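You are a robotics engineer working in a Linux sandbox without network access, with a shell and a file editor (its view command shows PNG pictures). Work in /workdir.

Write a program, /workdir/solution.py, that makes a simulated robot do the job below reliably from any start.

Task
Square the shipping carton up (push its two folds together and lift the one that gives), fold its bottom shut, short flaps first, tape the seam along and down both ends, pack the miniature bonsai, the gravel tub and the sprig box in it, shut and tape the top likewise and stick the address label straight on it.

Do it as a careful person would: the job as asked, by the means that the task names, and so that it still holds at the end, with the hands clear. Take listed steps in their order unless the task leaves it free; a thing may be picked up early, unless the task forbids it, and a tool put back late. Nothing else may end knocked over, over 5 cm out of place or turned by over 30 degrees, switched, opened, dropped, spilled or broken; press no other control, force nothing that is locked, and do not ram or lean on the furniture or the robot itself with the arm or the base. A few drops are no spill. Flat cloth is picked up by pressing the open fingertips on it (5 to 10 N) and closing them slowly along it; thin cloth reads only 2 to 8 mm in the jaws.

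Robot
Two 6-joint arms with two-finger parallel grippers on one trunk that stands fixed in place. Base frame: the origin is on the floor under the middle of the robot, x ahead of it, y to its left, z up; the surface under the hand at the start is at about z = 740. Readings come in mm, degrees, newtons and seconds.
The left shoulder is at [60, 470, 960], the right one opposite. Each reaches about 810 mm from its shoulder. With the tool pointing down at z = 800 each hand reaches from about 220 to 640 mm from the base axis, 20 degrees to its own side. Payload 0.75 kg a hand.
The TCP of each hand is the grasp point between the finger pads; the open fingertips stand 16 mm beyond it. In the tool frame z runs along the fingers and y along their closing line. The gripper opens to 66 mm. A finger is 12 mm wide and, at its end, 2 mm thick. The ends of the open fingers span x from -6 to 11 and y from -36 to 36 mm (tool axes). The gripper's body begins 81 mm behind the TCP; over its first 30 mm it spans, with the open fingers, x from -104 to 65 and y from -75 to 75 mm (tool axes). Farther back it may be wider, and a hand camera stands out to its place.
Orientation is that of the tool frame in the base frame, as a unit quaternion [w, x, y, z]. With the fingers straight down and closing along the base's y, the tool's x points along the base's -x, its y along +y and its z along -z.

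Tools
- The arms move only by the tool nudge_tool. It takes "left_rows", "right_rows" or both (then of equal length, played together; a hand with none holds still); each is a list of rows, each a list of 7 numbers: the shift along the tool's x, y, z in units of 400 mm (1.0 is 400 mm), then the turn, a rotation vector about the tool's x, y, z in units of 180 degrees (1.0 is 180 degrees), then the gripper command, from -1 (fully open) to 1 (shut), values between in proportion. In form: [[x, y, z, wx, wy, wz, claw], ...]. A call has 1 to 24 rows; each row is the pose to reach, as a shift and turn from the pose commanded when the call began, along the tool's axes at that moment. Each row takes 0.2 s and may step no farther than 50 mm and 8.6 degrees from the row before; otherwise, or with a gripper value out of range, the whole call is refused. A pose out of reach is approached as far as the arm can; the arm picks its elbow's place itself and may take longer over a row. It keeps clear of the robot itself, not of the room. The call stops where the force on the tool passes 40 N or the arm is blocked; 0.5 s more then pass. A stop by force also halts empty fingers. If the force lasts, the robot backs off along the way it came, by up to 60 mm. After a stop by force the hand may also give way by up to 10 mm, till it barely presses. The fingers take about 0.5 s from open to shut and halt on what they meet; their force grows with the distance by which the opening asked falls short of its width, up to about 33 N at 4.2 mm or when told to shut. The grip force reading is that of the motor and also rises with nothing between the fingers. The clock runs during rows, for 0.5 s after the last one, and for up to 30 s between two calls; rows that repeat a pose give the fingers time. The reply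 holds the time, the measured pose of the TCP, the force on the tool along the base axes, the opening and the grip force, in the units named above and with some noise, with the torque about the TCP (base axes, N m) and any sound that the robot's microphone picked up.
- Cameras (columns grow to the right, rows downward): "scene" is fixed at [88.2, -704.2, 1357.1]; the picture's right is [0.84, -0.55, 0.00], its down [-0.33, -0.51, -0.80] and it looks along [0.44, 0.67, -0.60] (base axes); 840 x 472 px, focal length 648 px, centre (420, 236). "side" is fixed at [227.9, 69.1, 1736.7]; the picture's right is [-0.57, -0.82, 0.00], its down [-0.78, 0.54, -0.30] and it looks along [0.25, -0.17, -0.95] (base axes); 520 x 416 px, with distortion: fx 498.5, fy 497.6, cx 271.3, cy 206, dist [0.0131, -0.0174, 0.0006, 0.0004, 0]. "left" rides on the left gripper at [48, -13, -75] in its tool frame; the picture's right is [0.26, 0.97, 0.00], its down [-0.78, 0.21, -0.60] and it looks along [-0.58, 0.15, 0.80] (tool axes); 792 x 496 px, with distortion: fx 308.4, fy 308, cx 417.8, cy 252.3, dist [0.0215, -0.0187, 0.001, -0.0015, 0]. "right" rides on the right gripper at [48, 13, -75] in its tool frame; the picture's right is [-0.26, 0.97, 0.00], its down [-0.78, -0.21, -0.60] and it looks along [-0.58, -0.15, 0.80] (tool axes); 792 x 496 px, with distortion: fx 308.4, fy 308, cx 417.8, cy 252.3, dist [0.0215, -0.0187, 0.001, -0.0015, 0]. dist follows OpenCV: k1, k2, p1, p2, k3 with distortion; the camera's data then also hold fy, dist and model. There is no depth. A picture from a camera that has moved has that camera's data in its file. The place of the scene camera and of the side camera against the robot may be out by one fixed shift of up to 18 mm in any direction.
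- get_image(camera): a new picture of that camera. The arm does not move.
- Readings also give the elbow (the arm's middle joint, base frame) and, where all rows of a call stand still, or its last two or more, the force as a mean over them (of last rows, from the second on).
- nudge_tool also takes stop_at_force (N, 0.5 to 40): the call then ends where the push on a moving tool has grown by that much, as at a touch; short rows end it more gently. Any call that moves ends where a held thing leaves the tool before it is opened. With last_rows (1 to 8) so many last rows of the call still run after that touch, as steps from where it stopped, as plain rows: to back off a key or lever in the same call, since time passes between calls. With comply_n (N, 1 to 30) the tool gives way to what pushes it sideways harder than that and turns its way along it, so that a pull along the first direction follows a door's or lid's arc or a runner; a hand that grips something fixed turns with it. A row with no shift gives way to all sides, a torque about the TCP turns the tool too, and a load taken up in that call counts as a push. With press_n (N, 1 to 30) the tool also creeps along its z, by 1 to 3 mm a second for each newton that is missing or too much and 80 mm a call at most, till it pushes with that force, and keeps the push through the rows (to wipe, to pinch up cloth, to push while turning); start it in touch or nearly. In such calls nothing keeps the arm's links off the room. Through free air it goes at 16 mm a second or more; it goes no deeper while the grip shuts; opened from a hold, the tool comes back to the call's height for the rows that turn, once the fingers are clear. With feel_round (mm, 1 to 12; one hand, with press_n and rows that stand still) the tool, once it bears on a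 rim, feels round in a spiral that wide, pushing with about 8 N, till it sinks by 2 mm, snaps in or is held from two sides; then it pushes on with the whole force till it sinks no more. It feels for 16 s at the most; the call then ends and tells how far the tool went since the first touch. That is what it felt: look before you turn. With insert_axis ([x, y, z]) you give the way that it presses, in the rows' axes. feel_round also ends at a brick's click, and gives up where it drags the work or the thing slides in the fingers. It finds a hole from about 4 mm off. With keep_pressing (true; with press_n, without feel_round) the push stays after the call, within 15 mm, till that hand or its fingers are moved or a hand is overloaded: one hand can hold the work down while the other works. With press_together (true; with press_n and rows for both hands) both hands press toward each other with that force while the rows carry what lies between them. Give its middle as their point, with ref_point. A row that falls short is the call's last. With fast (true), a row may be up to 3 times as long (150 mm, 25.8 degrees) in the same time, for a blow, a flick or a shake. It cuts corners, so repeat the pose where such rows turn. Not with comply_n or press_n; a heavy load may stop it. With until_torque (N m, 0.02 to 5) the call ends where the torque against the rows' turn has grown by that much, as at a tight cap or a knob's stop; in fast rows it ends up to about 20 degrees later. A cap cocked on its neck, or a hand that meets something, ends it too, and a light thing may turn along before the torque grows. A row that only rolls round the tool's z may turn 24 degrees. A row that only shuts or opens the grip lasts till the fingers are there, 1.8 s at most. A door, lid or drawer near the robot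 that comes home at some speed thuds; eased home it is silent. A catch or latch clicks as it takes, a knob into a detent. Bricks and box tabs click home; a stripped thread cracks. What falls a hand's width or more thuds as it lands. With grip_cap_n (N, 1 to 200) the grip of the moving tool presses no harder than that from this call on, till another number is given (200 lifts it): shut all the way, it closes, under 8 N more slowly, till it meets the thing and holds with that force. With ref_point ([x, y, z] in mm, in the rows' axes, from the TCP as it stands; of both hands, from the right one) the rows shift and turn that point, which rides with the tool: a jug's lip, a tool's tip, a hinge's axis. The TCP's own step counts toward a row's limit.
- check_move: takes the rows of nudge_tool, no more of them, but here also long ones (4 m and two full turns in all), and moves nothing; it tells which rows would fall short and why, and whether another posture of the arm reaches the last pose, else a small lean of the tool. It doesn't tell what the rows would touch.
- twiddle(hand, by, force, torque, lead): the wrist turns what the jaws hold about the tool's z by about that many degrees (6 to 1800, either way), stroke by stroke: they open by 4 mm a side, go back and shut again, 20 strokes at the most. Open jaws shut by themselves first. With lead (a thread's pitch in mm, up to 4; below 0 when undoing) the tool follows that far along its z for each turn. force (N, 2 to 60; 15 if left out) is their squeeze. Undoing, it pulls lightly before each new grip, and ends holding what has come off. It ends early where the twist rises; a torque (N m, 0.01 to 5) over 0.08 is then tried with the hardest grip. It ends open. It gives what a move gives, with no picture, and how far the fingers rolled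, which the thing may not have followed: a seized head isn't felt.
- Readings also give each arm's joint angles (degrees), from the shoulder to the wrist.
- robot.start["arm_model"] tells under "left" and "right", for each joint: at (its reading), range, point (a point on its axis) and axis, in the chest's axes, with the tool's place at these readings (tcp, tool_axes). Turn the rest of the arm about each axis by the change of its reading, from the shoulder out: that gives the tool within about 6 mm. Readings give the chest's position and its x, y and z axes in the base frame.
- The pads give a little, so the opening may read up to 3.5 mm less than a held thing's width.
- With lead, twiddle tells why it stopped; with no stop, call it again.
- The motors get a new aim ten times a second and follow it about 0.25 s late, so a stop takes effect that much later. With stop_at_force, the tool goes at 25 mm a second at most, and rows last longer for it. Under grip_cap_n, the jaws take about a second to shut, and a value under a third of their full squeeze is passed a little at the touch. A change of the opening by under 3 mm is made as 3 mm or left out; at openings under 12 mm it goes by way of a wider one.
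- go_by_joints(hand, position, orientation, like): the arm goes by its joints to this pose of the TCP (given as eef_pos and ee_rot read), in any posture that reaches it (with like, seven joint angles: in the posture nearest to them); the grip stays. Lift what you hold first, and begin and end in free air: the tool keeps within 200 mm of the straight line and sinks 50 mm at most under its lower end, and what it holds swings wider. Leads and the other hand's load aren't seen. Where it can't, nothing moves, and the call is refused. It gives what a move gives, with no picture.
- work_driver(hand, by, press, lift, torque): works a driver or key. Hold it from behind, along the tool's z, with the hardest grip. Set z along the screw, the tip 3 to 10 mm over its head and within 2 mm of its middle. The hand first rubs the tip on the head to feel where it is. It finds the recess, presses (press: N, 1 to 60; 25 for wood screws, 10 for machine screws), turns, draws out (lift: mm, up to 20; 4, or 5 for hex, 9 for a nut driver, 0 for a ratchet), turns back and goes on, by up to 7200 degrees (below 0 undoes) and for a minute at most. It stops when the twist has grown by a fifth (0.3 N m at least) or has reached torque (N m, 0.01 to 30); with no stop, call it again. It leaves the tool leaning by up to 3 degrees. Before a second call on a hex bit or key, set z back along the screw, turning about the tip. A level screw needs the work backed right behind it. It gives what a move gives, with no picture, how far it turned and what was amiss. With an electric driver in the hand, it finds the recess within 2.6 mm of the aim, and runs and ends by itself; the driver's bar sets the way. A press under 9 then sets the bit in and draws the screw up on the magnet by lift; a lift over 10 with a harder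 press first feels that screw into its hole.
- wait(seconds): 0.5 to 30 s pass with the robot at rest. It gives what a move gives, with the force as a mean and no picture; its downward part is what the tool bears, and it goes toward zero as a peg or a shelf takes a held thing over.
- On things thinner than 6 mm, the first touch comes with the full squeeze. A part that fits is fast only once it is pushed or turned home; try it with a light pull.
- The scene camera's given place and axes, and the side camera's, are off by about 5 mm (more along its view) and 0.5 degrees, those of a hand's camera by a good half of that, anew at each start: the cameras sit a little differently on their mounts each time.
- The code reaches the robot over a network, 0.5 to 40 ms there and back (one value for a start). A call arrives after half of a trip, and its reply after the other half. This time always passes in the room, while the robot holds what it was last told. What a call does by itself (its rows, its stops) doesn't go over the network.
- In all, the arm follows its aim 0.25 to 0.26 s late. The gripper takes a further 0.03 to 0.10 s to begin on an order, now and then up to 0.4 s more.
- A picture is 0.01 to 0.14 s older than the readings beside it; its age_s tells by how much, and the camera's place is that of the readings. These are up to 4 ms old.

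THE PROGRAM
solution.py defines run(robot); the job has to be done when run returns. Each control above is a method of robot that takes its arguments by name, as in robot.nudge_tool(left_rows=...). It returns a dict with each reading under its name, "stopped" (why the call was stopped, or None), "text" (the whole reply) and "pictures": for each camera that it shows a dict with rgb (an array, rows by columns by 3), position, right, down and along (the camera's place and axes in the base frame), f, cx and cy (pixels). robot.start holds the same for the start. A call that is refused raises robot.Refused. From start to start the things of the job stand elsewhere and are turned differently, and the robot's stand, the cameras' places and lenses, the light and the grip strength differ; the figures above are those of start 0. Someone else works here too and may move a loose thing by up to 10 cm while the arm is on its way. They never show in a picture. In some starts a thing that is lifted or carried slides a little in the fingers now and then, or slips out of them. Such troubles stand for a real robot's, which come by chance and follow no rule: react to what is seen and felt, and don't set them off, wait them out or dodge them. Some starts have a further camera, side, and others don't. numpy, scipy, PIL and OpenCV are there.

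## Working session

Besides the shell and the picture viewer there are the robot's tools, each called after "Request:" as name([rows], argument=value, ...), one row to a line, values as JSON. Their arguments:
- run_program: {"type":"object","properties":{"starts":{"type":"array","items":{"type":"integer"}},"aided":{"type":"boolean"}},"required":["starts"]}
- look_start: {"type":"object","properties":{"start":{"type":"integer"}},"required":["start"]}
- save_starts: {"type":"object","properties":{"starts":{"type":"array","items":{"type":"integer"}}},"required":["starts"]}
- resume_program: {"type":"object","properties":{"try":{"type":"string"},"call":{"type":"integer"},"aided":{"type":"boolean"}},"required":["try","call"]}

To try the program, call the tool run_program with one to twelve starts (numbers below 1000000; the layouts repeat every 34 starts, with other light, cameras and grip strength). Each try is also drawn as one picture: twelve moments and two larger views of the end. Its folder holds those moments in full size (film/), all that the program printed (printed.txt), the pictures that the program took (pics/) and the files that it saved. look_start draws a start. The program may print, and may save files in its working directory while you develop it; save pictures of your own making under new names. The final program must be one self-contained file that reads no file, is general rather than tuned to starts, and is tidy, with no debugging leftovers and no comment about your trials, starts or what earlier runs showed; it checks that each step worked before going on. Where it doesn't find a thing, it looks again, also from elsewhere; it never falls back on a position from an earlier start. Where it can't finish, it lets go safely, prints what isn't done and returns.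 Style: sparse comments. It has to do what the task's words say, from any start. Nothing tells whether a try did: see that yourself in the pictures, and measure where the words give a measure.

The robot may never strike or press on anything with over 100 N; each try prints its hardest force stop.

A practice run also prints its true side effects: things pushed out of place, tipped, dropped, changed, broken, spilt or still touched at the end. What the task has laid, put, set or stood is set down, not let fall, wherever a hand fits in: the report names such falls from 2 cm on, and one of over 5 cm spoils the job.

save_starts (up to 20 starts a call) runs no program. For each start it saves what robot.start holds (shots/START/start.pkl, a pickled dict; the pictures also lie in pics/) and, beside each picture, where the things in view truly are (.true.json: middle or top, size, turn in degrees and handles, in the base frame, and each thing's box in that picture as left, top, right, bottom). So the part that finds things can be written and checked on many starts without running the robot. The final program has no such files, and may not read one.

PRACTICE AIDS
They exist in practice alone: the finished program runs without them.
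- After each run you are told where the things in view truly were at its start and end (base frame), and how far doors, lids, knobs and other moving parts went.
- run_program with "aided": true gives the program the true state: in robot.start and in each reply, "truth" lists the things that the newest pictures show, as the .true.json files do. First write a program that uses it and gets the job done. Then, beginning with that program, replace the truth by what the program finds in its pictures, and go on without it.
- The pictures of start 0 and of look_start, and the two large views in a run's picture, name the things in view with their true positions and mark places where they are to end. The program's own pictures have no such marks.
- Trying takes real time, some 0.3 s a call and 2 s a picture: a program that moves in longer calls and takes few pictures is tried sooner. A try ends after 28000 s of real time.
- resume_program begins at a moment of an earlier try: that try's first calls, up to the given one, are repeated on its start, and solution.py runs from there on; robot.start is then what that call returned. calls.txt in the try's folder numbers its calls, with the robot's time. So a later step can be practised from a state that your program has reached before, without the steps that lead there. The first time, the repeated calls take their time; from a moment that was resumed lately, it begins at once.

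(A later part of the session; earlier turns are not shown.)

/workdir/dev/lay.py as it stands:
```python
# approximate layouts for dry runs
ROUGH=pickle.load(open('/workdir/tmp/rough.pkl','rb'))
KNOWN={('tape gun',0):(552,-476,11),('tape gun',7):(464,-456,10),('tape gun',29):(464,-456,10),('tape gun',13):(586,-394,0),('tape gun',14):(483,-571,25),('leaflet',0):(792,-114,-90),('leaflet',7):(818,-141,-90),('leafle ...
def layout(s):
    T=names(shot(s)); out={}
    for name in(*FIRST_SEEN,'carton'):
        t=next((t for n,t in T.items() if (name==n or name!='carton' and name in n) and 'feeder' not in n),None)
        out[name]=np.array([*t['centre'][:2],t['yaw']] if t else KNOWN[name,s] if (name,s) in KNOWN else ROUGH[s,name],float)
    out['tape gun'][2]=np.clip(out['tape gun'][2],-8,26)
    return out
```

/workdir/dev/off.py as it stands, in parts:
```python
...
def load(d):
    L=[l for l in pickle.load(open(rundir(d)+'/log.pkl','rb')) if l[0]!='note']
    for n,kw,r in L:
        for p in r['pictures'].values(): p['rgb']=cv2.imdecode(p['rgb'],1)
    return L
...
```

```bash
cd /workdir && cat src/a_kin.py src/b_rig.py
```

```text
"""Builds, packs, tapes and labels a shipping carton with two arms. Millimetres, degrees and newtons throughout."""
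import re
from contextlib import suppress
from copy import copy
from itertools import product, takewhile

import cv2
import numpy as np
from scipy.spatial.transform import Rotation

HANDS=('left','right')
SIDE={'left':-1,'right':1}
OTHER={'left':'right','right':'left'}
TABLE=740.
UP=np.array([0,0,1.])
Q_LOW=np.array([-175,-104,2,-175,-105,-175.])
Q_HIGH=np.array([175,70,155,175,126,175.])
STIFFNESS=np.array([72,160,136,100,60,20.])
FLANGE_TO_TOOL=np.array([[0,0,1.],[0,1,0],[-1,0,0]])
WRIST=199.6
TIP=16.
norm=np.linalg.norm

class Trouble(Exception):
    """A step did not go as planned."""

#: Geometry and kinematics
def sin(deg): return np.sin(np.radians(deg))
def cos(deg): return np.cos(np.radians(deg))
def rx(deg): c,s=cos(deg),sin(deg); return np.array([[1,0,0],[0,c,-s],[0,s,c]])
def ry(deg): c,s=cos(deg),sin(deg); return np.array([[c,0,s],[0,1,0],[-s,0,c]])
def rz(deg): c,s=cos(deg),sin(deg); return np.array([[c,-s,0],[s,c,0],[0,0,1]])
def spin(vector): return Rotation.from_rotvec(vector,degrees=True).as_matrix()
def spin_of(R): return Rotation.from_matrix(R).as_rotvec(degrees=True)
def wrap(deg,period=360): return (deg+period/2)%period-period/2
def unit(v): return np.asarray(v,float)/norm(v,axis=-1,keepdims=True)
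def level(head): return np.array([cos(head),sin(head),0.])
def bearing(v): return np.degrees(np.arctan2(v[1],v[0]))
def cross(a,b): return a[...,[1,2,0]]*b[...,[2,0,1]]-a[...,[2,0,1]]*b[...,[1,2,0]]
def frame(z,y):
    z=unit(z); y=unit(y-z*(y@z))
    return np.stack([cross(y,z),y,z],1)
def orient(head,down,roll=0.):
    """Tool orientation; at roll 0 the fingers close level and the camera is underneath."""
    return rz(head)@ry(down)@FLANGE_TO_TOOL@rz(roll)
def by_tip(point,R): return point-R[:,2]*TIP,R
def shoulder(hand): return np.array([60,-470.*SIDE[hand],960])
def chain(hand,q):
    """TCP, tool axes, and a point on and the direction of each joint axis."""
    s=SIDE[hand]; base=shoulder(hand); waist=rz(s*q[0]); upper=waist@ry(q[1]); fore=upper@ry(q[2]-90)
    elbow=base+upper@[60,0,300]; wrist=elbow+fore[:,0]*300; flange=fore@rx(s*q[3])@ry(q[4])
    axes=np.array([s*UP,upper[:,1],upper[:,1],s*fore[:,0],flange[:,1],s*flange[:,0]])
    return wrist+flange[:,0]*WRIST,flange@rx(s*q[5])@FLANGE_TO_TOOL,np.array([base,base,elbow,wrist,wrist,wrist]),axes
def fk(hand,q): return chain(hand,q)[:2]
def mounted(hand,error,p,R): M=spin(error[3:]); return shoulder(hand)+M@(p-shoulder(hand))+error[:3],M@R
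def chains(hand,Q):
    """Elbows, wrists, TCPs and tool axes of many postures at once."""
    s=SIDE[hand]
    def about(axis,deg): return Rotation.from_rotvec(deg[:,None]*np.eye(3)[axis],degrees=True).as_matrix()
    upper=about(2,s*Q[:,0])@about(1,Q[:,1]); fore=upper@about(1,Q[:,2]-90)
    elbow=shoulder(hand)+upper@[60,0,300]; wrist=elbow+fore[...,0]*300
    flange=fore@about(0,s*Q[:,3])@about(1,Q[:,4])@about(0,s*Q[:,5])
    return elbow,wrist,wrist+flange[...,0]*WRIST,flange@FLANGE_TO_TOOL
def ik(hand,p,R,near=None):
    s=SIDE[hand]; wrist=p-R[:,2]*WRIST-shoulder(hand); r=np.hypot(*wrist[:2]); span=norm(wrist); upper=np.hypot(60,300)
    if not 60<span<upper+299: return None
    lean=np.arctan2(r,wrist[2])-np.arccos((upper**2+span**2-300**2)/(2*upper*span))
    pitch=np.degrees(np.arctan2(upper*np.cos(lean)-wrist[2],r-upper*np.sin(lean)))
    q2=np.degrees(lean-np.arctan2(60,300)); M=(rz(bearing(wrist))@ry(pitch)).T@R@FLANGE_TO_TOOL.T
    hand_angles=np.degrees([s*np.arctan2(M[1,0],-M[2,0]),np.arccos(np.clip(M[0,0],-1,1)),s*np.arctan2(M[0,1],M[0,2])])
    q=np.array([s*bearing(wrist),q2,pitch-q2+90,*hand_angles])
    if near is None: return q
    options=np.array([q,flipped(q)]); options[:,3::2]=near[3::2]+wrap(options[:,3::2]-near[3::2])
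    return options[np.abs(options-near).sum(1).argmin()]
def flipped(q): return np.array([*q[:3],wrap(q[3]+180),-q[4],wrap(q[5]+180)])
def jacobian(hand,q):
    p,_,points,axes=chain(hand,q)
    return np.vstack([cross(axes,p-points).T/1000,axes.T])
def slack(hand,q):
    """How far each joint sags under the arm's weight, and how far friction makes it trail."""
    p,_,points,axes=chain(hand,q); base,elbow,wrist=points[1:4]; load=np.zeros(6)
    for mass,centre,n in((.8,base+.68*(elbow-base),2),(.75,elbow+.6*(wrist-elbow),3),(.95,(wrist+p)/2,6)):
        load[:n]+=(cross(centre-points[:n],-UP*mass*.00981)*axes[:n]).sum(1)
    return load*[0,.135,.15,.3,.15,0],np.array([.21,.2+.05*abs(load[1]),.42,.1,.1,.22])
def hand_balls(hand,gap):
    """Spheres (x, y, z, radius) that cover the gripper, in tool axes."""
    fingers=[(0,s*(gap/2+y),z,r) for s in(-1,1) for y,z,r in((1,12,6),(4,0,11),(8,-18,17),(12,-40,24),(12,-62,26))]
    rail=[(x,y,-85,18) for x in(-17,17) for y in(-60,-30,0,30,60)]
    body=[(-5,0,-115,42),(0,0,-160,42),(0,0,-200,45),(-90,0,-113,35),(-55,0,-110,25),(50,13*SIDE[hand],-85,25)]
    return np.array(fingers+rail+body,float)
def arm_balls(hand,Q,gap,load=()):
    elbow,wrist,p,R=chains(hand,np.atleast_2d(Q)); balls=np.vstack([hand_balls(hand,gap),*load]); t=np.linspace(0,.85,5)[:,None]
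    centres=[p[:,None]+balls[:,:3]@R.transpose(0,2,1),elbow[:,None]+(wrist-elbow)[:,None]*t,shoulder(hand)+(elbow-shoulder(hand))[:,None]*t[2:]]
    return np.concatenate(centres,1),np.r_[balls[:,3],[40]*5,[50]*3]
def spare(hand,Q):
    """Least room to the joint limits, the wrist's singularity, full stretch and the robot's trunk."""
    Q=np.atleast_2d(Q); centres,radii=arm_balls(hand,Q,66); stretch=norm(chains(hand,Q)[1]-shoulder(hand),axis=1).max()
    trunk=(np.maximum(centres[...,0]-174,centres[...,2]-846)-radii).min()+6
    lean=np.abs(Q[:,4:5])*np.c_[cos(Q[:,3]),sin(Q[:,3])]; bend=norm(np.linspace(lean,np.vstack([lean[1:],lean[-1]]),6),axis=-1)
    return min((Q-Q_LOW).min(),(Q_HIGH-Q).min(),bend.min()-10,(592-stretch)*.7,trunk)
def postures(hand,path):
    """The better of the two wrist branches along a path of poses: its spare room and joint angles."""
    Q=[ik(hand,p,R) for p,R,*_ in path]
    if any(q is None for q in Q): return -99,None
    Q=np.unwrap(Q,period=360,axis=0); other=(Q-Q[0])*[1,1,1,1,-1,1]+flipped(Q[0])
    return max(((spare(hand,x),x) for x in(Q,other)),key=lambda option:min(option[0],20)+3*(option[1][0,4]>0))
def block(origin,head,*spans):
    """An obstacle made of boxes, each given by its least and greatest corner."""
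    low,high=np.array(spans,float).transpose(1,0,2)
    return np.array(origin,float),rz(head),(low+high)/2,(high-low)/2
def block_gap(thing,points):
    origin,R,centres,halves=thing; beyond=np.abs(((points-origin)@R)[...,None,:]-centres)-halves
    return (norm(np.maximum(beyond,0),axis=-1)+np.minimum(beyond.max(-1),0)).min(-1)

#: Moving the soft arms
class Arm:
    """One arm: what it was told, what it should reach, and the errors of its joints, its camera and its stand."""
    def __init__(self,hand,reading):
        self.hand=hand; self.error=np.zeros(18); self.gap=66.; self.taken_at=None
        self.update(reading); self.forget(); self.hold(None); camera=reading['pictures'][hand]; p,R=self.read
        self.lens=(R.T@(np.array(camera['position'])-p),R.T@camera_axes(camera))
    def update(self,reading):
        w,x,y,z=reading[self.hand+'_ee_rot']
        self.read=(np.array(reading[self.hand+'_eef_pos'],float),Rotation.from_quat([x,y,z,w]).as_matrix())
        self.angles=self.refined(np.delete(reading[self.hand+'_joint angles'],2),*self.read)
        self.opening=reading[self.hand+'_opening']; self.force=np.array(reading[self.hand+'_force'],float)
    def refined(self,q,p,R):
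        """Joint readings sharpened by the finer reading of the tool's pose."""
        rough,axes=fk(self.hand,q); J=jacobian(self.hand,q); J[:3]*=5
        error=np.r_[(p-rough)/200,np.radians(spin_of(R@axes.T))]
        return q+np.degrees(np.linalg.solve(J.T@J+.01*np.eye(6),J.T@error))
    def forget(self):
        self.told=self.read; self.lost=True; self.goal=None; self.bias=np.zeros(6); self.way=np.zeros(6); self.exert()
    def hold(self,name,*load): self.held,self.load,self.width=name,load,self.opening if name else 0
    def exert(self,force=(0,0,0),torque=(0,0,0)): self.wrench=np.r_[force,torque].astype(float)
    @property
    def q(self): return self.angles+self.error[:6]
    @property
    def pose(self): return mounted(self.hand,self.error[12:],*fk(self.hand,self.q))
    @property
    def aim(self): return self.goal or self.pose
    @property
    def miss(self): return self.pose[0]-self.aim[0]
    def give(self,direction):
        """Millimetres that the tool yields for each newton along a direction."""
        lever=direction@jacobian(self.hand,self.q)[:3]
        return 1000*(lever*lever/STIFFNESS).sum()
    def solved(self,p,R,near): return ik(self.hand,*mounted(self.hand,-self.error[12:],p,R),near)
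    def reaches(self,pose):
        q=self.solved(*pose[:2],self.q)
        return q is not None and abs(q[4])>=8 and (q>Q_LOW).all() and (q<Q_HIGH).all()
    def line(self,p,R=None,gap=None,step=40.):
        p0,R0=self.aim; turn=np.zeros(3) if R is None else spin_of(R0.T@R)
        n=int(max(1,np.ceil(norm(p-p0)/step),np.ceil(norm(turn)/7)))
        return [(p0+(p-p0)*k/n,R0@spin(turn*k/n),gap) for k in range(1,n+1)]
    def toward(self,p,R=None,step=40.): return list(takewhile(self.reaches,self.line(p,R,step=step))) or[self.aim]
    def commands(self,path):
        """Poses to ask for so that the tool truly follows the path and exerts its wrench."""
        q=moved=self.q; out=[]
        for p,R,*gap in path:
            q=self.solved(p,R,q)
            if q is None or abs(q[4])<6 or (q<Q_LOW-6).any() or (q>Q_HIGH+6).any(): raise Trouble(f'the {self.hand} hand cannot reach {np.round(p)}')
            sag,friction=slack(self.hand,q); going=np.abs(q-moved)>.06
            self.way=np.where(going,np.sign(q-moved),self.way*.7); moved=np.where(going,q,moved)
            strain=np.degrees(jacobian(self.hand,q).T@self.wrench/STIFFNESS)
            asked=np.clip(q-self.error[:6]-sag+friction*self.way+self.bias+strain,Q_LOW+.3,Q_HIGH-.3)
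            out.append((*fk(self.hand,asked),gap[0] if gap else None))
        self.goal=tuple(path[-1][:2])
        return out

class Rig:
    """Both arms, the cameras and the things that the arms must keep clear of."""
    def __init__(self,robot):
        self.robot=robot; self.arms={hand:Arm(hand,robot.start) for hand in HANDS}
        self.things={}; self.places={}; self.packed=[]; self.carton=self.gun=self.gun_home=None; self.gun_out=self.label_laid=False; self.edge=self.ground=None; self.heard=''; self.scene_error=np.zeros(6); self.tints={}
    def __getitem__(self,hand): return self.arms[hand]
    def call(self,control,**arguments):
        try: reply=getattr(self.robot,control)(**arguments)
        except self.robot.Refused as refusal: raise Trouble(f'{control} was refused: {refusal}')
        for arm in self.arms.values(): arm.update(reply)
        self.heard+=' '+(reply.get('heard') or '')
        return reply
    def wait(self,seconds): self.call('wait',seconds=seconds)
    def play(self,paths,**options):
        """Runs a path of (position, orientation, finger gap) for one hand or both together."""
        n=max(map(len,paths.values())); asked={h:self[h].commands(path+path[-1:]*(n-len(path))) for h,path in paths.items()}
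        rows={h:[] for h in paths}; last={h:self[h].told for h in paths}
        for k in range(n):
            steps={h:(asked[h][k][0]-last[h][0],spin_of(last[h][1].T@asked[h][k][1])) for h in paths}
            m=int(max(max(norm(shift)/49,norm(turn)/8.4) for shift,turn in steps.values()))+1
            for h,(shift,turn) in steps.items():
                rows[h]+=[(last[h][0]+shift*j/m,last[h][1]@spin(turn*j/m),asked[h][k][2]) for j in range(1,m+1)]; last[h]=asked[h][k]
        n=len(rows[h])
        for batch in np.array_split(np.arange(n),(n+23)//24):
            arguments={}
            for h in paths:
                arm=self[h]; p0,R0=arm.told; arguments[h+'_rows']=[]
                for p,R,gap in(rows[h][k] for k in batch):
                    arm.gap=arm.gap if gap is None else gap
                    row=(*((p-p0)@R0/400),*(spin_of(R0.T@R)/180),np.clip(1-arm.gap/33,-1,1))
                    arguments[h+'_rows'].append([float(value) for value in row])
                arm.told=(p,R)
            self.check(self.call('nudge_tool',**arguments,**options),paths)
    def check(self,reply,moved):
        """Raises Trouble if a move was stopped or fell well short, or if a hand has lost what it held."""
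        shortfalls=[float(mm)+2*float(turn) for mm,turn in re.findall(r'short by ([\d.]+) mm and ([\d.]+)',reply['text'])]
        short=max(shortfalls,default=99*('out of reach' in reply['text'])); why=reply['stopped'] or 'a pose was out of reach'*(short>8)
        for hand,arm in self.arms.items():
            if why and(hand in moved or hand in why): arm.forget()
            elif short and hand in moved: arm.lost=True
            if hand in why and 'left the tool' in why or arm.opening<arm.width-12: why=why or f'the {arm.held} has slipped out'; self.lose(hand)
        if why: raise Trouble(why)
    def lose(self,hand):
        """Notes that a thing has slipped out of a hand, and about where."""
        arm=self[hand]
        if arm.held in self.places and arm.held not in self.things:
            p,R=arm.pose; self.places[arm.held]=np.r_[(p+R@np.vstack(arm.load)[:,:3].mean(0))[:2],self.places[arm.held][2]]
        arm.hold(None); arm.gap=66.
    def move(self,hand,p,R=None,gap=None,step=40.): self.play({hand:self[hand].line(p,R,gap,step)})
    def shift(self,hand,by,gap=None,step=40.): self.move(hand,self[hand].aim[0]+by,None,gap,step)
    def move_both(self,poses,step=40.): self.play({h:self[h].line(*pose,step=step) for h,pose in poses.items()})
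    def withdraw(self,step=25.,**shifts):
        """Takes the push off hands and shifts them, each as far as it can go."""
        for hand in shifts: self[hand].exert()
        self.play({h:self[h].toward(self[h].aim[0]+by,step=step) for h,by in shifts.items()})
    def grip(self,hands,gap,rows=4,force=200): self.play({h:[(*self[h].aim,gap)]*rows for h in hands},grip_cap_n=force)
    def settle(self,*hands,tolerance=1.,tries=4,most=1.5):
        """Trims the joints' aim until the tools stand where they should."""
        for _ in range(tries):
            off=[self[h] for h in hands if norm(self[h].miss)>tolerance]
            if not off: break
            for arm in off: arm.bias=np.clip(arm.bias+.85*(arm.solved(*arm.aim,arm.q)-arm.q),-most,most)
            self.play({arm.hand:[arm.aim] for arm in off})
    def hop(self,hand,q):
        """Goes by the joints, which also makes the commanded pose known again."""
        arm=self[hand]; asked=np.clip(q-arm.error[:6]-slack(hand,q)[0],Q_LOW+.3,Q_HIGH-.3); p,R=fk(hand,asked); x,y,z,w=Rotation.from_matrix(R).as_quat().tolist()
        self.call('go_by_joints',hand=hand,position=p.tolist(),orientation=[w,x,y,z],like=np.insert(asked,2,0).tolist())
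        arm.told=(p,R); arm.goal=mounted(hand,arm.error[12:],*fk(hand,q)); arm.lost=False
    def clearance(self,hand,Q,gap=None,skip=(),alone=False):
        """Distance from the arm to the table, the trunk, the known things and the other arm, for each posture."""
        arm,other=self[hand],self[OTHER[hand]]; centres,radii=arm_balls(hand,Q,arm.gap if gap is None else gap,arm.load)
        gaps=[block_gap(thing,centres) for name,thing in self.things.items() if name not in skip]
        gaps.append(np.maximum(centres[...,0]-174,centres[...,2]-846)+8+30*alone)
        gaps.append(np.maximum(norm(centres[...,:2]-shoulder(hand)[:2],axis=-1)-105,centres[...,2]-1020)+999*(np.arange(len(radii))>=len(radii)-8))
        if 'table' not in skip: gaps.append(centres[...,2]-TABLE)
        if not alone:
            (others,),sizes=arm_balls(other.hand,other.q,other.gap,other.load)
            squares=(centres**2).sum(-1)[...,None]-2*centres@others.T+(others**2).sum(-1)
            gaps.append((np.sqrt(np.maximum(squares,0))-sizes).min(-1)-10)
        return (np.min(gaps,0)-radii).min(1)
    def rate(self,hand,path,gap=0,skip=('carton','table'),enough=15):
        """How comfortably a hand can follow a path; below zero it cannot."""
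        room,Q=postures(hand,path)
        return room if Q is None else min(room,self.clearance(hand,Q,gap,skip,True).min(),enough)
    def route(self,hand,start,end,gap,room=25.):
        """A way through joint space, found with two random trees."""
        ends=self.clearance(hand,np.array([start,end]),gap)-3; rng=np.random.default_rng(1)
        def span(a,b): return norm((a-b)*[8,8,6,3,4,1.5],axis=-1)
        def free(a,b):
            Q=np.linspace(a,b,int(span(a,b)/22)+2); needed=np.minimum(ends[0]+room/250*span(Q,start),ends[1]+room/250*span(Q,end))
            return (self.clearance(hand,Q,gap)>=np.minimum(room,needed)).all()
        if free(start,end): return [start,end]
        low=[-60,-80,22,-170,min(16,start[4],end[4]),-170]; trees=([[start]],[[end]])
        for k in range(1500):
            scatter=rng.normal(size=6)*[8,12,12,20,15,20]*rng.uniform(.3,1.5+k/200)
            q=np.clip(start+(end-start)*rng.choice([0,1,rng.random()])+scatter,low,Q_HIGH-8); joined=[]
            for tree in trees:
                branch=min(tree,key=lambda way:span(way[-1],q))
                if free(branch[-1],q): tree.append(branch+[q]); joined.append(branch)
            if len(joined)==2: break
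        else:
            if room>8: return self.route(hand,start,end,gap,room-20)
            raise Trouble(f'there is no free way for the {hand} hand')
        way=joined[0]+[q]+joined[1][::-1]
        for _ in range(25):
            i,j=sorted(rng.choice(len(way)-1,2,replace=False)); a,b=(way[n]+(way[n+1]-way[n])*rng.random() for n in(i,j))
            if free(a,b): way=way[:i+1]+[a,b]+way[j+1:]
        return way
    def travel(self,hand,pose,gap=None,then=()):
        """Goes round all known things to a pose, in the posture that suits the path which follows."""
        arm=self[hand]; room,Q=postures(hand,[pose,*then]); gap=None if arm.held else gap
        if room<-4: raise Trouble(f'the {hand} hand cannot reach {np.round(pose[0])}')
        if arm.lost: self.hop(hand,arm.q)
        way=self.route(hand,arm.q,Q[0],max(arm.gap,gap or 0)); Q=np.vstack([np.linspace(a,b,30) for a,b in zip(way,way[1:])])
        p,R=chains(hand,Q)[2:]; turns=np.degrees(Rotation.from_matrix(R[:-1].transpose(0,2,1)@R[1:]).magnitude())
        cost=np.r_[0,np.cumsum(np.max([norm(np.diff(p,axis=0),axis=1)/40,turns/7.2,np.abs(np.diff(Q,axis=0)).max(1)/11],0)+1e-9)]
        marks=np.linspace(0,cost[-1],int(cost[-1])+2)[1:]; rows=[]; side=np.sign(arm.q[4]); arm.bias=np.zeros(6); arm.exert()
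        for q in np.stack([np.interp(marks,cost,joint) for joint in Q.T],1):
            if q[4]*side>=9: rows.append((*fk(hand,q),gap)); continue
            if rows: self.play({hand:rows})
            self.hop(hand,q); rows=[]; side=np.sign(q[4])*(abs(q[4])>=9)
        self.play({hand:rows or [(*pose[:2],gap)]})
    def look(self,*cameras): return [View(self,name,self.robot.get_image(camera=name)['pictures'][name]) for name in cameras]
```

```bash
cd /workdir && python3 - <<'E'
import pickle,sys
L=pickle.load(open('runs/097_start14/log.pkl','rb'))
for i,(n,kw,r) in enumerate(L):
    if i>395:
        for t in r.get('truth',[]):
            if 'gun' in t['name'] or 'leaflet' in t['name']:
                print(i,t['name'],t['centre'],t['yaw'],t.get('tilt'))
        if i>430: break
E
cat dev/dry2.py | head -70; cat tmp/at.py
```

```text
396 red tape gun [483.0, -571.0, 769.0] 25.0 0
397 red tape gun [483.0, -571.0, 769.0] 25.0 0
398 red tape gun [483.0, -571.0, 769.0] 25.0 0
399 red tape gun [481.0, -570.0, 855.0] 26.0 0
400 red tape gun [481.0, -570.0, 855.0] 26.0 0
401 red tape gun [481.0, -571.0, 915.0] 25.0 1
410 red tape gun [655.0, -504.0, 769.0] 139.0 0
411 red tape gun [655.0, -504.0, 769.0] 139.0 0
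426 red tape gun [655.0, -504.0, 769.0] 139.0 0
427 red tape gun [655.0, -504.0, 769.0] 139.0 0
428 red tape gun [655.0, -504.0, 769.0] 139.0 0
429 red tape gun [655.0, -504.0, 769.0] 139.0 0
430 red tape gun [655.0, -504.0, 769.0] 139.0 0
431 red tape gun [655.0, -504.0, 769.0] 139.0 0
# kinematic dry run with perfect vision: python3 dev/dry2.py starts... [-v]
import sys,os,time,io,contextlib,traceback
args=[a for a in sys.argv[1:] if a[0]!='-']; VERB='-v' in sys.argv
exec(open('/workdir/dev/off.py').read())
class Mock:
    class Refused(Exception): pass
    def __init__(s,st): s.start=st; s.st=dict(st,stopped=None,text=''); s.n=s.pics=0; s.t=0; s.q={h:np.delete(st[h+'_joint angles'],2) for h in HANDS}; s.cmd={h:fk(h,s.q[h]) for h in HANDS}; [s.put(h,s.q[h]) for h in HANDS]
    def put(s,h,q):
        s.q[h]=q; p,R=fk(h,q+slack(h,q)[0]); x,y,z,w=Rotation.from_matrix(R).as_quat(); s.st.update({h+'_eef_pos':p,h+'_ee_rot':[w,x,y,z],h+'_joint angles':np.insert(q+slack(h,q)[0],2,0)})
    def out(s): s.n+=1; return dict(s.st,pictures={})
    cap=200
    def nudge_tool(s,**kw):
        s.cap=kw.get('grip_cap_n',s.cap)
        for h in HANDS:
            rows=kw.get(h+'_rows')
            if not rows: continue
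            assert len(rows)<=24
            p0,R0=s.cmd[h]; q=s.q[h]
            for r in rows:
                p,R=p0+R0@np.array(r[:3])*400,R0@spin(np.array(r[3:6])*180); q=ik(h,p,R,q)
                if q is None or (q<Q_LOW-3).any() or (q>Q_HIGH+3).any(): raise Trouble(f'MOCK unreachable {h} {p} {q}')
            s.cmd[h]=(p,R); s.put(h,q-np.degrees(jacobian(h,q).T@RIG[h].wrench/STIFFNESS)-slack(h,q)[1]*RIG[h].way); s.st[h+'_opening']=max(33*(1-r[6]),50 if s.cap==10 else 20 if h=='right' and RIG.carton and RIG.carton.front>80 else 2); n=len(rows)
        s.t+=.2*n+.5; return s.out()
    def get_image(s,camera): s.pics+=1; return dict(pictures={camera:None})
    def go_by_joints(s,hand,position,orientation,like):
        q=np.delete(like,2); s.cmd[hand]=fk(hand,q); s.put(hand,q); return s.out()
    def wait(s,seconds): s.t+=seconds; return s.out()
class View:
    def __init__(s,rig,name,picture):
        s.name=name; s.p=np.array([88,-704,1357.]) if name=='scene' else rig[name].pose[0]+rig[name].pose[1]@rig[name].lens[0]
def fit(views,shape,guess,spread,*a,**k): shape(np.array(guess,float)); return np.array(guess,float),1.,np.zeros(len(guess))
exec(open('/workdir/dev/lay.py').read())
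View.votes=lambda s,kind,points:(np.ones(points.shape[:2]),)*2
def search(views,marks,low,high,heads,cell=5): return LAY['carton'].copy(),1.
def calibrate(rig,views,carton): return carton,1.
def front_edge(views): return np.array([0,EDGE.get(START%34,(260,410))[0]])
def safe_ground(views):
    P=patch(260,550,-100,EDGE.get(START%34,(250,410))[1]-45,TABLE); return P[P[:,0]>front_edge(0)[1]+45]
EDGE={1:(205,465),2:(260,460),3:(250,415),4:(310,460),5:(262,405),7:(255,520),8:(310,410),31:(310,410)}
def locate(rig,views,name,near=None): note(rig,name,LAY[name] if near is None else near); return True
def DBG_LOOK(*a,**k): pass
h=open('/workdir/dev/hook.py').read(); exec(h[h.index('def fmt'):h.index('def DBG(')])
def TRUE(*a): return ''
def MISS(*a): return ''
def DBG(*a):
    if VERB: print('  ',*map(fmt,a))
def DBG_SKIP(rig,n):
    if VERB: print('==',n,STEPS[n][0],rig.robot.n)
    global RIG,STEP; RIG=rig; STEP=n
def DBG_TRACE(): print(*[l.strip().split(', ')[-1][3:]+':'+l.split('line ')[1].split(',')[0] for l in traceback.format_exc().split('\n') if l.strip().startswith('File')][1:],end=' '); print(sys.exc_info()[1]); raise SystemExit
if os.path.exists('dev/dry_more.py'): exec(open('dev/dry_more.py').read())
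for START in [s for a in args for s in(range(*map(int,a.split(':'))) if ':' in a else[int(a)])]:
    st=shot(START); LAY=layout(START); m=Mock(st); t=time.time(); print(START,end=': ')
    try: run(m); print('ok',m.n,'calls',m.pics,'pics %.0f s, cpu %.0f'%(m.t,time.time()-t))
    except SystemExit: pass
rig=RIG; print(fmt(rig.places),rig.ground[:,:2].min(0),rig.ground[:,:2].max(0),parking_line(rig),fmt(rig.carton))
```

```bash
cd /workdir && cat src/f_clear.py; cat bx; cat dev/x_flip.py; ./out 097_start15 '.' 200 | awk '($1>=330 && $1<=470) || /Trouble/'
```

```text
#: Making room
PACKING={'sprig box':(0,36,20),'gravel tub':(21,58,0),'bonsai':(2,34,0)}
CARRYING={'sprig box':24,'gravel tub':45,'bonsai':28}
GYRATION=100.
WIDTH={'sprig box':50,'gravel tub':52,'bonsai':52}
def grasp_pose(place,style,back=0.):
    turn,lean,height,offset=style; head=place[2]+turn; R=orient(head,90+lean)
    return spot(place,height)+level(head)*offset-R[:,2]*back,R
def grasp_styles(hand,name,place,packing=False):
    """Ways to take an item (turn, lean, height, offset), the most natural first."""
    natural=bearing(spot(place)-shoulder(hand))-place[2]
    turns=sorted((0,180) if name=='sprig box' else range(0,360,20),key=lambda turn:abs(wrap(turn-natural)))
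    ways=[(lean,CARRYING[name],offset) for offset in((0,24,-24) if name=='sprig box' else(0,)) for lean in(0,-20,20,-35,35,-48,48)]
    return [(turn,*way) for way in([PACKING[name]] if packing else ways) for turn in turns]
def grasp_move(hand,name,place,packing=False): return Move(hand,lambda _,style:[grasp_pose(place,style,back) for back in(95,0)],grasp_styles(hand,name,place,packing),66,(name,),2)
def parking_line(rig): return min(310,rig.ground[:,1].max()-30)
def best_grasp(rig,hand,name,place,beside=None):
    """How well an item can be taken now, or later with the open carton standing that far beside the parking line."""
    return grasp_move(hand,name,place,bool(beside)).best(rig,Carton(375,parking_line(rig)-beside,-90,closed_below=True).but(front=-20,back=-20) if beside else rig.carton)[0]
def carrying(place,goal,style,lift):
    n=int(max(norm((goal-place)[:2])/35,abs(goal[2]-place[2])/7))+2
    return [above(grasp_pose(place+(goal-place)*t,style),lift) for t in np.linspace(0,1,n)]
def take(rig,hand,name,plan):
    """Takes hold of an item. plan gives the style, and whatever goes with it, for the item's place; that is returned."""
    place,planned=close_in(rig,hand,name,plan,lambda place,planned:[grasp_pose(place,planned[0],back) for back in(95,0)],66); style=planned[0]
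    DBG('take',name,place,TRUE(name),style); rig.move(hand,*grasp_pose(place,style,60)); rig.move(hand,*grasp_pose(place,style),step=15); rig.settle(hand,tolerance=1.5)
    rig.grip([hand],0,6,10); DBG('opening',rig[hand].opening)
    if not -12<rig[hand].opening-WIDTH[name]<8: rig.grip([hand],66); raise Trouble(f'the {name} was missed')
    del rig.things[name]; rig[hand].hold(name,(0,0,25,45)); rig[hand].exert(UP); rig[hand].taken_at=rig[hand].aim
    return planned
def set_down(rig,hand,pose):
    rig.move(hand,*above(pose,4),step=15); rig[hand].exert(); rig.move(hand,*above(pose,-2))
    if rig[hand].miss[2]>12: raise Trouble(f'the {rig[hand].held} does not go down')
    rig.grip([hand],66); rig[hand].hold(None)
def put_back(rig,hand):
    name,pose=rig[hand].held,rig[hand].taken_at
    rig.travel(hand,above(pose,110),None,[pose]); set_down(rig,hand,pose); note(rig,name,rig.places[name]); rig.withdraw(**{hand:-pose[1][:,2]*70})
def parking(rig,hand,name,place):
    """The style of grasp, a good place out of the way and the height for carrying an item there. The right hand only passes items on."""
    others=[thing for other,thing in rig.things.items() if other!=name]; radius=norm(THINGS[name].bounds[0][1][:2]); skip=(name,'table')
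    def room(points): return np.min([block_gap(thing,points) for thing in others],0)
    line=parking_line(rig) if hand=='left' else 70; points=rig.ground[(room(rig.ground+UP*9)>radius+8)&(rig.ground[:,1]>=line-70)]
    cost=norm(points-spot(place),axis=1)+6*np.maximum(80-room(points+UP*9),0)+5*np.maximum(line-points[:,1],0)*(hand=='left')
    least=min(5,best_grasp(rig,hand,name,place)); move=grasp_move(hand,name,place)
    styles=[style for style in move.styles if move.rate(rig,rig.carton,style)>=least][:3]
    for beside,point,turn in product((245,290),points[np.argsort(cost)[:120]],(0,30,-30,60,-60)):
        lift=20 if room(np.linspace(spot(place,20),point+UP*20,20))[2:].min()>=radius else 105
        swing=bearing(point-shoulder(hand))-bearing(spot(place)-shoulder(hand)); goal=np.array([*point[:2],place[2]+swing+turn])
        for style in styles if best_grasp(rig,'left',name,goal,beside*(hand=='left'))>=7 else():
            if rig.rate(hand,carrying(place,goal,style,lift)[::3]+[grasp_pose(goal,style,back) for back in(0,70)],66,skip)>=least-2: return style,goal,lift
    raise Trouble(f'there is no place for the {name}')
def make_room(rig):
    """Moves the items to the left, away from where the carton is worked on."""
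    parked=[]
    for _ in range(8):
        names=[name for name in ITEMS if name in rig.things and (name not in parked and rig.places[name][1]<parking_line(rig)-15 or best_grasp(rig,'left',name,rig.places[name],290)<3)]
        if not names: return
        hand,name=max(product(HANDS,sorted(names,key=lambda name:-rig.places[name][1])),key=lambda job:min(1,best_grasp(rig,*job,rig.places[job[1]])))
        style,goal,lift=take(rig,hand,name,lambda place:parking(rig,hand,name,place))
        path=carrying(rig.places[name],goal,style,lift); rig.move(hand,*path[0],step=20); rig.play({hand:path}); set_down(rig,hand,grasp_pose(goal,style))
        note(rig,name,goal); rig.move(hand,*grasp_pose(goal,style,70),step=25); parked+=[name]*(hand=='left'); DBG('parked',name,goal,lift)
    raise Trouble('the items are still in the way')
def shoved(carton,side,length,turn,t=1.):
    """The flat carton part way through a push along one of its axes."""
    head=carton.head+turn*t; x,y,_=carton.at(75,0,0)+level(carton.head+side+turn*t/2)*length*t-level(head)*75
    return carton.but(x=x,y=y,head=head)
def shoving(carton,side,length,turn,style):
    """Open fingertips push an edge, as far off its middle as the turn calls for."""
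    def pose(t,back=0.):
        now=shoved(carton,side,length,turn,t); head=now.head+side; depth=(136 if side%180 else 188)+back
        return by_tip(now.at(75,0,4.5)-level(head)*depth-level(head+90)*GYRATION**2*np.radians(turn)/length,orient(head,*style))
    return [above(pose(0,14),55),pose(0,14),*(pose(t) for t in np.linspace(0,1,int(length/12)+3)),pose(1,14),above(pose(1,14),55)]
def shove_plans(carton,goal):
    """Sequences of one or two pushes (side, length, turn) that bring the flat carton to its goal, best first."""
    way=goal.at(75,0,0)-carton.at(75,0,0); wanted=goal.head-carton.head; plans=[]
    for side,corner,share in product((0,90,180,270),(90,-90),(1,.5,0)):
        sides,turns=(side,side+corner),(wanted*share,wanted*(1-share)); state=carton; plan=[]
        lengths=np.linalg.solve(np.array([level(carton.head+sides[k]+(turns[0]+wanted*k)/2)[:2] for k in(0,1)]).T,way[:2])
        for push,length,turn in zip(sides,lengths,turns):
            plan=plan+[(push,max(length,8,GYRATION**2*np.radians(abs(turn))/(135 if push%180 else 85)),turn)]; state=shoved(state,*plan[-1])
            if apart(state,goal)<min(16,apart(carton,goal)-6): plans.append((apart(state,goal)+8*len(plan),plan))
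    return [plan for _,plan in sorted(plans)]
def shover(rig,carton,push):
    """The move for a push, if a hand can make it and the carton meets nothing on its way."""
    if min(footing(rig,shoved(carton,*push,t)) for t in(.3,.6,1))<min(0,footing(rig,carton)): return None
    moves=(Move(hand,lambda carton,style:shoving(carton,*push,style)[::2],list(product((80,65,95,50,110),(0,180))),66) for hand in HANDS[::-1])
    return next((move for move in moves if move.best(rig,carton)[0]>=2),None)
def first_push(rig,goal):
    """The first push of a feasible way to the goal, and its move."""
    for push,*later in shove_plans(rig.carton,goal):
        move=shover(rig,rig.carton,push)
        if move and(not later or shover(rig,shoved(rig.carton,*push),later[0])): return push,move
def shove(rig,push,move):
    hand=move.hand; carton,style=approach(rig,move); path=shoving(carton,*push,style); DBG('shove',hand,push,style,shoved(carton,*push))
    rig.move(hand,*path[1],step=25); rig.settle(hand,tolerance=2); rig.play({hand:path[2:-2]}); rig.settle(hand,tolerance=2,tries=2)
    rig.play({hand:path[-2:]}); expect(rig,shoved(carton,*push)); track(rig,(hand,))
#!/usr/bin/env python3
# bx run snapshot-step call file   builds a solution that runs experiment(rig) from file, resumed at any call
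import sys,glob,pickle,base64,os
os.chdir('/workdir'); run,first,call,f=sys.argv[1:]; d=sorted(glob.glob(f'runs/{run}*'))[0]; _,raw=pickle.load(open(d+'/state.pkl','rb'))[int(first)]
src=''.join(open(x).read() for x in sorted(glob.glob('src/[a-y]_*.py')))+f'\nSTATE={base64.b64encode(raw).decode()!r}; OFFSET={call}; FIRST={first}; LAST=99\n'+open('dev/hook.py').read()+open(f).read()+'''
old_skip=DBG_SKIP
def DBG_SKIP(rig,number):
    if old_skip(rig,number): return True
    if number==FIRST:
        for arm in rig.arms.values(): arm.update(ROBOT.start); arm.forget(); arm.hold(None); arm.gap=arm.opening
        if not experiment(rig): raise SystemExit
'''
compile(src,'solution.py','exec'); open('solution.py','w').write(src)
def experiment(rig):
    rig.gun_out=True; rig.gun_home=rig.places['tape gun'] if rig.gun_home is None else rig.gun_home; del rig.things['tape gun']; p,R=rig['right'].pose
    rig.places['tape gun']=np.r_[p[:2]+level(bearing(R[:,2]))[:2]*60,20]; rig['left'].held='carton'
    recover(rig); take_gun(rig); put_gun(rig)
330 creased l:1.1,0.9,-1.7 r:0.4,-1.5,-2 |T 384,18 y-85 t90 kb71 fb-1 lb88 lw89 rb94
337 track 3 <384,18,-85.3 s88.8 86,94,0,40> 89 0.6 |T 382,18.5 y-85 t90 kb40 kt1 fb-1 ft1 lb86 lw90 rb92
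342 track 3 <384,16,-85.4 s89.0 86,85,0,40> 77 0.7 |T 382,18 y-85 t90 kb40 kt1 fb-1 ft1 lb86 lw90 rb86
342 station <405,-180,-50.0 s90.0 86,85,0,40> 11.1 10,6.2,10,10,4.6,10
347 track 3 <385,17,-85.5 s89.8 86,85,0,40> 83 1.1 |T 382,18 y-85 t90 kb40 kt1 fb-1 ft1 lb86 lw90 rb86
357 pinch 2.4
365 creased l:-1.1,-1.1,-3 r:-1.4,1.2,0.5 |T 401,-179 y-49 t90 kb40 fb71 ft2 lb89 lw90 rb88
372 track 3 <405,-178,-49.5 s89.7 86,85,40,40> 97 0.4 |T 404,-177 y-49 t90 kb40 kt1 fb40 lb86 lw90 rb86
383 track 3 <405,-178,-49.4 s89.7 86,85,40,40> 90 0.6 |T 404,-177 y-49 t90 kb40 kt1 fb40 lb86 lw90 rb86
386 hold 54 0.3 l:-0.2,0.2,1.5
388 hold 52 1.5 l:-0.6,-0.5,5.3
390 hold 50 2.7 l:-0.5,-0.7,5.7
392 hold 47 3.5 l:0.3,0,4
394 hold 36 2.8 l:3.2,1.6,-3.5
396 hold 29 3.9 l:-1.6,-0.6,5.1
397 hold 18.8 4.4 l:0.8,0.4,2.6
398 hold 3.9 3.8 l:-0.1,1.1,-3
403 track 3 <395,-187,-59.9 s91.1 90,90,90,90> 92 0.7 |T 392,-186 y-59 t90 kb90 fb90 ft3 lb90 lw91 rb90
Trouble in the step "tape the bottom": the carton has slid out of reach
424 review <396,-176,-54.4 s87.2 85,90,51,50> 94 |T 394,-174 y-54 t90 kb50 fb50 ft1 lb89 lw87 rb89
424 station <405,-180,-50.0 s90.0 85,90,51,50> 11.1 10,6.2,10,10,4.6,10
434 track 3 <396,-176,-54.5 s87.5 85,90,51,50> 97 0.5 |T 394,-174 y-54 t90 kb50 fb50 ft1 lb89 lw87 rb89
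443 pinch 2.4
450 track 3 <404,-179,-49.5 s87.4 85,90,51,50> 95 0.5 |T 402,-178 y-49 t90 kb50 fb50 ft1 lb89 lw87 rb89
461 track 3 <403,-179,-49.4 s87.5 85,90,51,50> 85 0.8 |T 402,-178 y-49 t90 kb50 fb50 ft1 lb89 lw87 rb89
464 hold 54 0.1 l:0,0.1,0.5
466 hold 47 0.2 l:-0.5,0.1,0.6
468 hold 45 1.4 l:-0.2,0.3,5.5
469 hold 40 1.9 l:-1.1,0.2,2.4
```

```bash
cd /workdir && cat src/g_flaps.py; ./out 097_start17 '.' 170 | awk '($1>=440 && $1<=600) || /Trouble/'; ./out 097_start20 '.' 170 | awk '($1>=170 && $1<=230) || /Trouble/'
```

```text
#: Folding the flaps
BENT=31.
def ledge_pose(carton,hand,roll,angle,up=0.):
    """Level fingers on the top edge of the short flap on the hand's side."""
    R=orient(carton.head+90+90*SIDE[hand],angle/5,roll*SIDE[hand]); upward=unit(UP-R[:,2]*R[2,2])
    return by_tip(carton.flap(hand,angle,carton.FLAP)+R[:,2]*21+upward*11.2+UP*up,R)
def poke_pose(carton,hand,roll,angle,off=5.):
    """Shut fingertips on the face of the short flap on the hand's side."""
    out=carton.wall(hand)[1]; lean=np.interp(angle,[15,100,135,165],[36,26,15,5]); R=frame(-UP*cos(lean)-out*sin(lean),out)@rz(roll*SIDE[hand]-90)
    return by_tip(carton.flap(hand,angle,np.interp(angle,[50,100,150],[60,45,40]),off,-30*(hand=='right')),R)
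def crease_pose(carton,name,roll,angle,back=0.):
    """The left hand pinching the end of a long flap."""
    upward=UP*cos(angle)-carton.wall(name)[1]*sin(angle); R=frame(carton.d*cos(15)-upward*sin(15),cross(upward,carton.d))@rz(roll)
    return carton.flap(name,angle,57,0,-84)-R[:,2]*back,R
def ledge_move(hand): return Move(hand,lambda carton,roll:[ledge_pose(carton,hand,roll,*at) for at in((0,40),(0,0),(60,0))],(90,-90))
def poke_move(hand):
    def path(carton,roll):
        first=max(15,getattr(carton,hand)-11)
        return [above(poke_pose(carton,hand,roll,first,20),45),*(poke_pose(carton,hand,roll,a) for a in np.linspace(first,150,3))]
    return Move(hand,path,(-60,-90,-120,120,90,60))
def crease_move(name,goal=None):
    def path(carton,roll):
        first=getattr(carton,name); last=carton.toward(goal or carton,1)
        return [crease_pose(carton,name,roll,first,65),*(crease_pose(carton.toward(last,t),name,roll,first) for t in(0,.33,.66)),*(crease_pose(last,name,roll,*at) for at in((first,0),(35,0),(70,0),(40,65)))]
    return Move('left',path,(0,180),40)
def carry_move(start): return Move('left',lambda carton,roll:crease_move('front',carton).path(start,roll),(0,180),40)
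FLAP_MOVES=[*map(ledge_move,HANDS),*map(poke_move,HANDS),crease_move('back'),crease_move('front')]
def pinch(rig,hands):
    rig.grip(hands,0); DBG('pinch',[rig[hand].opening for hand in hands])
    for hand in hands: rig[hand].held='carton'
    if min(rig[hand].opening for hand in hands)<1: raise Trouble('a flap was missed')
def start_short_flaps(rig):
    """Presses the upright short flaps down by their top edges, which does not skew the carton."""
    for _ in range(3):
        hands=[hand for hand in HANDS if getattr(rig.carton,hand)<17]
        if not hands: return
        carton,*rolls=approach(rig,*map(ledge_move,HANDS))
        def at(angle,up): return {hand:ledge_pose(carton,hand,roll,angle,up) for hand,roll in zip(HANDS,rolls)}
        rig.move_both(at(0,6)); rig.settle(*HANDS)
        for angle in(0,8,16,26,40,60): rig.move_both(at(angle,-5 if angle else -2),4)
        DBG_LOOK('edge'); rig.play({hand:[at(*step)[hand] for step in((50,4),(40,4),(30,4),(20,4),(10,40))] for hand in HANDS})
        expect(rig,carton.but(left=26,right=26)); track(rig,loose=HANDS)
    raise Trouble('the short flaps did not bend')
def fold_short_flaps(rig):
    """Overbends the short flaps. The right hand then keeps its flap down, as the contents do not let that one go far."""
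    start_short_flaps(rig); hands=HANDS; most={'left':150,'right':110 if rig.carton.closed_below else 150}
    for attempt in range(3):
        carton,*rolls=approach(rig,*map(poke_move,hands)); rolls=dict(zip(hands,rolls)); first={hand:max(15,getattr(carton,hand)-11) for hand in hands}
        def arc(hand,start,end): return [poke_pose(carton,hand,rolls[hand],a) for a in np.linspace(start,end,8)]
        rig.move_both({hand:poke_pose(carton,hand,rolls[hand],first[hand],20) for hand in hands}); rig.settle(*hands)
        for start,end in((15,60),(60,100),(100,150)):
            for hand in hands: rig[hand].exert(carton.wall(hand)[1]*2*(end>100)-UP*2*(end>60))
            rig.play({hand:arc(hand,*np.clip([start,end],first[hand],most[hand])) for hand in hands})
        DBG_LOOK('over'); rig.wait(15+7*attempt); rig['left'].exert(); rig['right'].exert(-UP*2); rig['right'].held='carton'
        rig.play({hand:arc(hand,most[hand]-5,70 if hand=='left' else 94) for hand in hands}); rig.withdraw(left=UP*110-carton.d*20)
        expect(rig,carton.but(left=86,right=94)); hands=('left',)
        if track(rig,hands,hands).left>82: return
    if rig.carton.left<76: raise Trouble('the left short flap does not stay down')
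def pinch_flap(rig,name,goal=None):
    """Pinches the end of a long flap and, given a goal, carries the carton there. Returns the hand's roll."""
    goal=goal and goal.but(shear=rig.carton.shear); carton,roll=approach(rig,crease_move(name,goal)); angle=getattr(carton,name)
    rig.move('left',*crease_pose(carton,name,roll,angle,50)); rig.settle('left'); rig.move('left',*crease_pose(carton,name,roll,angle),step=15); rig.settle('left'); pinch(rig,['left'])
    if goal:
        rig.play({'left':[crease_pose(carton.toward(goal,t),name,roll,angle) for t in np.linspace(0,1,int(apart(carton,goal)/18)+2)[1:]]})
        expect(rig,carton.toward(goal,1)); rig.settle('left')
    return roll
def free_flap(rig,name,roll,angle):
    rig.grip(['left'],24); rig['left'].hold(None); rig.move('left',*crease_pose(rig.carton,name,roll,angle,65),step=15)
    expect(rig,rig.carton.but(**{name:angle})); return getattr(track(rig,('left',),(name,)),name)
def within_reach(rig,moves,place):
    """Brings the carton to its place if it has come to stand where the moves cannot be made."""
    if can_make(rig,moves): return
    goal=place(rig)
    if apart(goal,rig.carton)<5: return
    if rig.carton.front>70: return carry_caged(rig,goal)
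    name=max(('front','back'),key=lambda name:crease_move(name,goal).best(rig,rig.carton)[0])
    free_flap(rig,name,pinch_flap(rig,name,goal),getattr(rig.carton,name))
def crease(rig,name,goal=None):
    """Bends a long flap inward until it stays half shut; first it may carry the carton by that flap."""
    for attempt in range(3):
        roll=pinch_flap(rig,name,None if attempt else goal); carton,left=rig.carton,rig['left']; angles=np.linspace(getattr(carton,name),70+4*attempt,4)
        def arc(start,end): return {'left':[crease_pose(carton,name,roll,a) for a in np.linspace(start,end,7)[1:]]}
        for start,end in zip(angles,angles[1:]): left.exert(-UP*8,cross(carton.wall(name)[1],UP)*(.6-.46*sin(end))); rig.play(arc(start,end))
        DBG_LOOK('creased'); rig.wait(15); left.exert(); rig.play(arc(end,40))
        if free_flap(rig,name,roll,40)>BENT: return
    raise Trouble(f'the {name} flap does not stay bent')
def hold_pose(carton,height):
    """The left hand's fingers lying along the seam, their undersides on the edges of the long flaps."""
    R=orient(carton.head,15)
    return carton.at(-100,0,55.7+height)+R[:,2]*48-R[:,0]*25,R
def press_pose(carton,u,v,turn,down,up=0.):
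    R=orient(carton.head+turn,down)
    return by_tip(carton.at(u,v,carton.TOP+1+up)-R[:,0]*6,R)
ASIDE=(-78,60,-56,48)
HOLD_MOVE=Move('left',lambda carton,_:[*(hold_pose(carton,height) for height in(100,50,0)),press_pose(carton,-55,0,0,45),press_pose(carton,*ASIDE)],gap=66)
def hold_shut(rig):
    """Gathers both long flaps under the left hand's fingers and keeps them down."""
    carton,_=approach(rig,HOLD_MOVE); left=rig['left']; force=0.
    rig.move('left',*hold_pose(carton,75)); rig.settle('left'); rig.move('left',*hold_pose(carton,53),step=8); left.held='carton'
    for _ in range(18):
        p,R=left.pose; height=(p-R[:,2]*48+R[:,0]*25-carton.mid)[2]-55.7; force=np.clip(force+left.miss[2]/left.give(UP),0,22); DBG('hold',height,force,MISS('left'))
        if height<5 or height<11 and force>9: break
        left.exert(-UP*force); gap=max(20,2*(69-np.sqrt(carton.FLAP**2-min(height,70)**2)))
        if gap<left.gap-3: rig.play({'left':[(*left.aim,width) for width in(*np.arange(left.gap,gap,-10)[1:],gap,gap)]})
        if height<43 and left.gap: rig.grip(['left'],0,2)
        rig.play({'left':[hold_pose(carton,height-t*(7 if left.gap else 12)) for t in(.5,1)]})
    else: raise Trouble('the long flaps did not go down')
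    left.exert(-UP*np.clip(force,6,10))
    for down,gap in((19,24),(45,30)): rig.move('left',*press_pose(carton,-55,0,0,down),gap)
    expect(rig,carton.but(left=90,right=90,front=90,back=90)); track(rig,('right',))
Trouble in the step "make room for the carton": stopped in row 4 (left hand): the held thing left the tool; the commanded pose is now the measured one
466 -10,69,91,0,-8 rol -23,3.6,65 grip -41,-16.9,-1.7,42,0.2,2.7 trim 5.9,4.9,0 rips 11 
480 -70,69,67,0,-8 rol -67,2.3,65 grip -41,-16.5,-1.7,41,0,-1.1 trim -1.7,4.4,0 rips 13 
486 -91,69,58,0,-8 rol -89,1.2,65 grip -41,-16.1,-2.4,41,0,-3 trim -2.8,2.8,0 rips 14 
504 -134,44,33,0,0 rol -134,1.8,45 grip -41,-17.1,-2.9,40,0,0 trim 4.2,5.6,6.7 rips 15 
507 -126,44,33,2,0 rol -126,-1.7,42 grip -41,-17.2,-2.5,40,0,0.5 trim 0,6.7,8 rips 15 
509 -126,44,33,4,0 rol -123,-2.5,45 grip -41,-17.3,-2.5,40,0,1 trim 0,7.9,8 rips 15 
511 -126,44,33,6,0 rol -115,-2.2,48 grip -41,-17.4,-2.6,40,0.1,1.1 trim 0,8,7.6 rips 15 
522 -134,38,33,0,0 rol -144,-1,29 grip -41,-17.2,-2.6,40,0.1,1.1 trim 4.1,5.4,7.4 rips 15 
525 -126,38,33,2,0 rol -119,-2.5,41 grip -41,-17.4,-2.3,40,0.1,1.2 trim 0,6.9,7.7 rips 15 
527 -126,38,33,4,0 rol -110,-1.7,46 grip -44,-17.1,1.4,42,0,-0.7 trim 0,7.3,7.1 rips 15 
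Trouble in the step "tape the bottom": the tape did not take
545 gun back 2.7,-9.2,0.4 |T 481,-542,769 y-9 t0
560 review <400,-166,-36.9 s87.2 95,95,85,85> 90 |T 396,-171 y-38 t90 kb90 fb90 ft1 lb90 lw88 rb90
560 station <380,-175,-50.0 s90.0 90,90,90,90> 37 7.7,10,10,9.5,10,4.6,10
566 track 3 <401,-167,-37.0 s87.2 90,90,90,90> 90 0.5 |T 396,-171 y-38 t90 kb90 kt2 fb90 lb90 lw88 rb90
570 0 l:-0.8,-2.8,4.4 r:-1.2,1.4,0.9 |T 395,-175 y-37 t90 kb90 fb90 ft1 lb90 lw88 rb90
572 3 l:-1.8,-4.4,4.3 r:0.8,1.3,0.7 |T 390,-178 y-40 t90 kb90 fb90 ft1 lb90 lw88 rb90
574 6 l:-2.1,-4.9,3.9 r:0.2,0.4,1 |T 384,-180 y-43 t90 kb90 fb90 ft1 lb90 lw88 rb90
576 8 l:-2.9,-4.8,3.6 r:0.8,1.3,0.8 |T 381,-180 y-45 t90 kb90 fb90 ft1 lb90 lw88 rb90
578 10 l:-2.6,-5.3,4.4 r:1.9,0.6,0.7 |T 378,-182 y-47 t90 kb90 fb90 ft1 lb90 lw88 rb90
580 12 l:-3.2,-4.7,4.2 r:1.8,1.1,0.8 |T 374,-183 y-49 t90 kb90 fb90 ft1 lb90 lw88 rb90
585 track 3 <377,-178,-49.7 s87.0 90,90,90,90> 93 0.7 |T 373,-182 y-50 t90 kb90 fb90 lb90 lw87 rb90
590 track 3 <377,-179,-49.9 s86.7 90,90,90,90> 85 1 |T 373,-182 y-50 t90 kb90 fb90 ft1 lb90 lw87 rb90
594 hold 52 0 l:-0.2,1.1,-1.4
596 hold 44 0 l:-0.9,1.3,-0.6
598 hold 36 0 l:-2,1.6,-0.6
600 hold 23 0 l:-0.9,0.4,-1.3
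171 45 l:0.7,-0.1,0.6 r:3,-3.7,2.7 |T 429,-111 y-92 t0 lw45 rb1
173 70 l:1.9,0.4,0.7 r:3.5,0.5,8.2 |T 430,-112 y-92 t0 lw71 rb1
175 98 l:0.9,-0.2,0.3 r:2.8,-1,7.7 |T 429,-115 y-92 t1 lw100 rb1
181 track 3 <433,-112,-92.4 s48.7L 0,0,0,0> 96 0.8 |T 429,-113 y-92 t0 lw49 rb1
181 station <385,15,-85.0 s48.0 0,0,0,0> 65 73,10,10,10,10,10,10,10,10
Trouble in the step "stand it up": a pose was out of reach
211 review <434,-112,-92.4 s48.6L 0,0,0,0> 91 |T 429,-113 y-92 t0 lw49 rb1
211 station <385,15,-85.0 s48.0 0,0,0,0> 65 73,10,10,10,10,10,10,10,10
218 track 3 <435,-110,-92.5 s48.2L 0,0,0,0> 98 0.7 |T 429,-113 y-92 t0 lw49 rb1
225 pinch 2.5
Trouble in the step "pack the items": the gravel tub has slipped out
```

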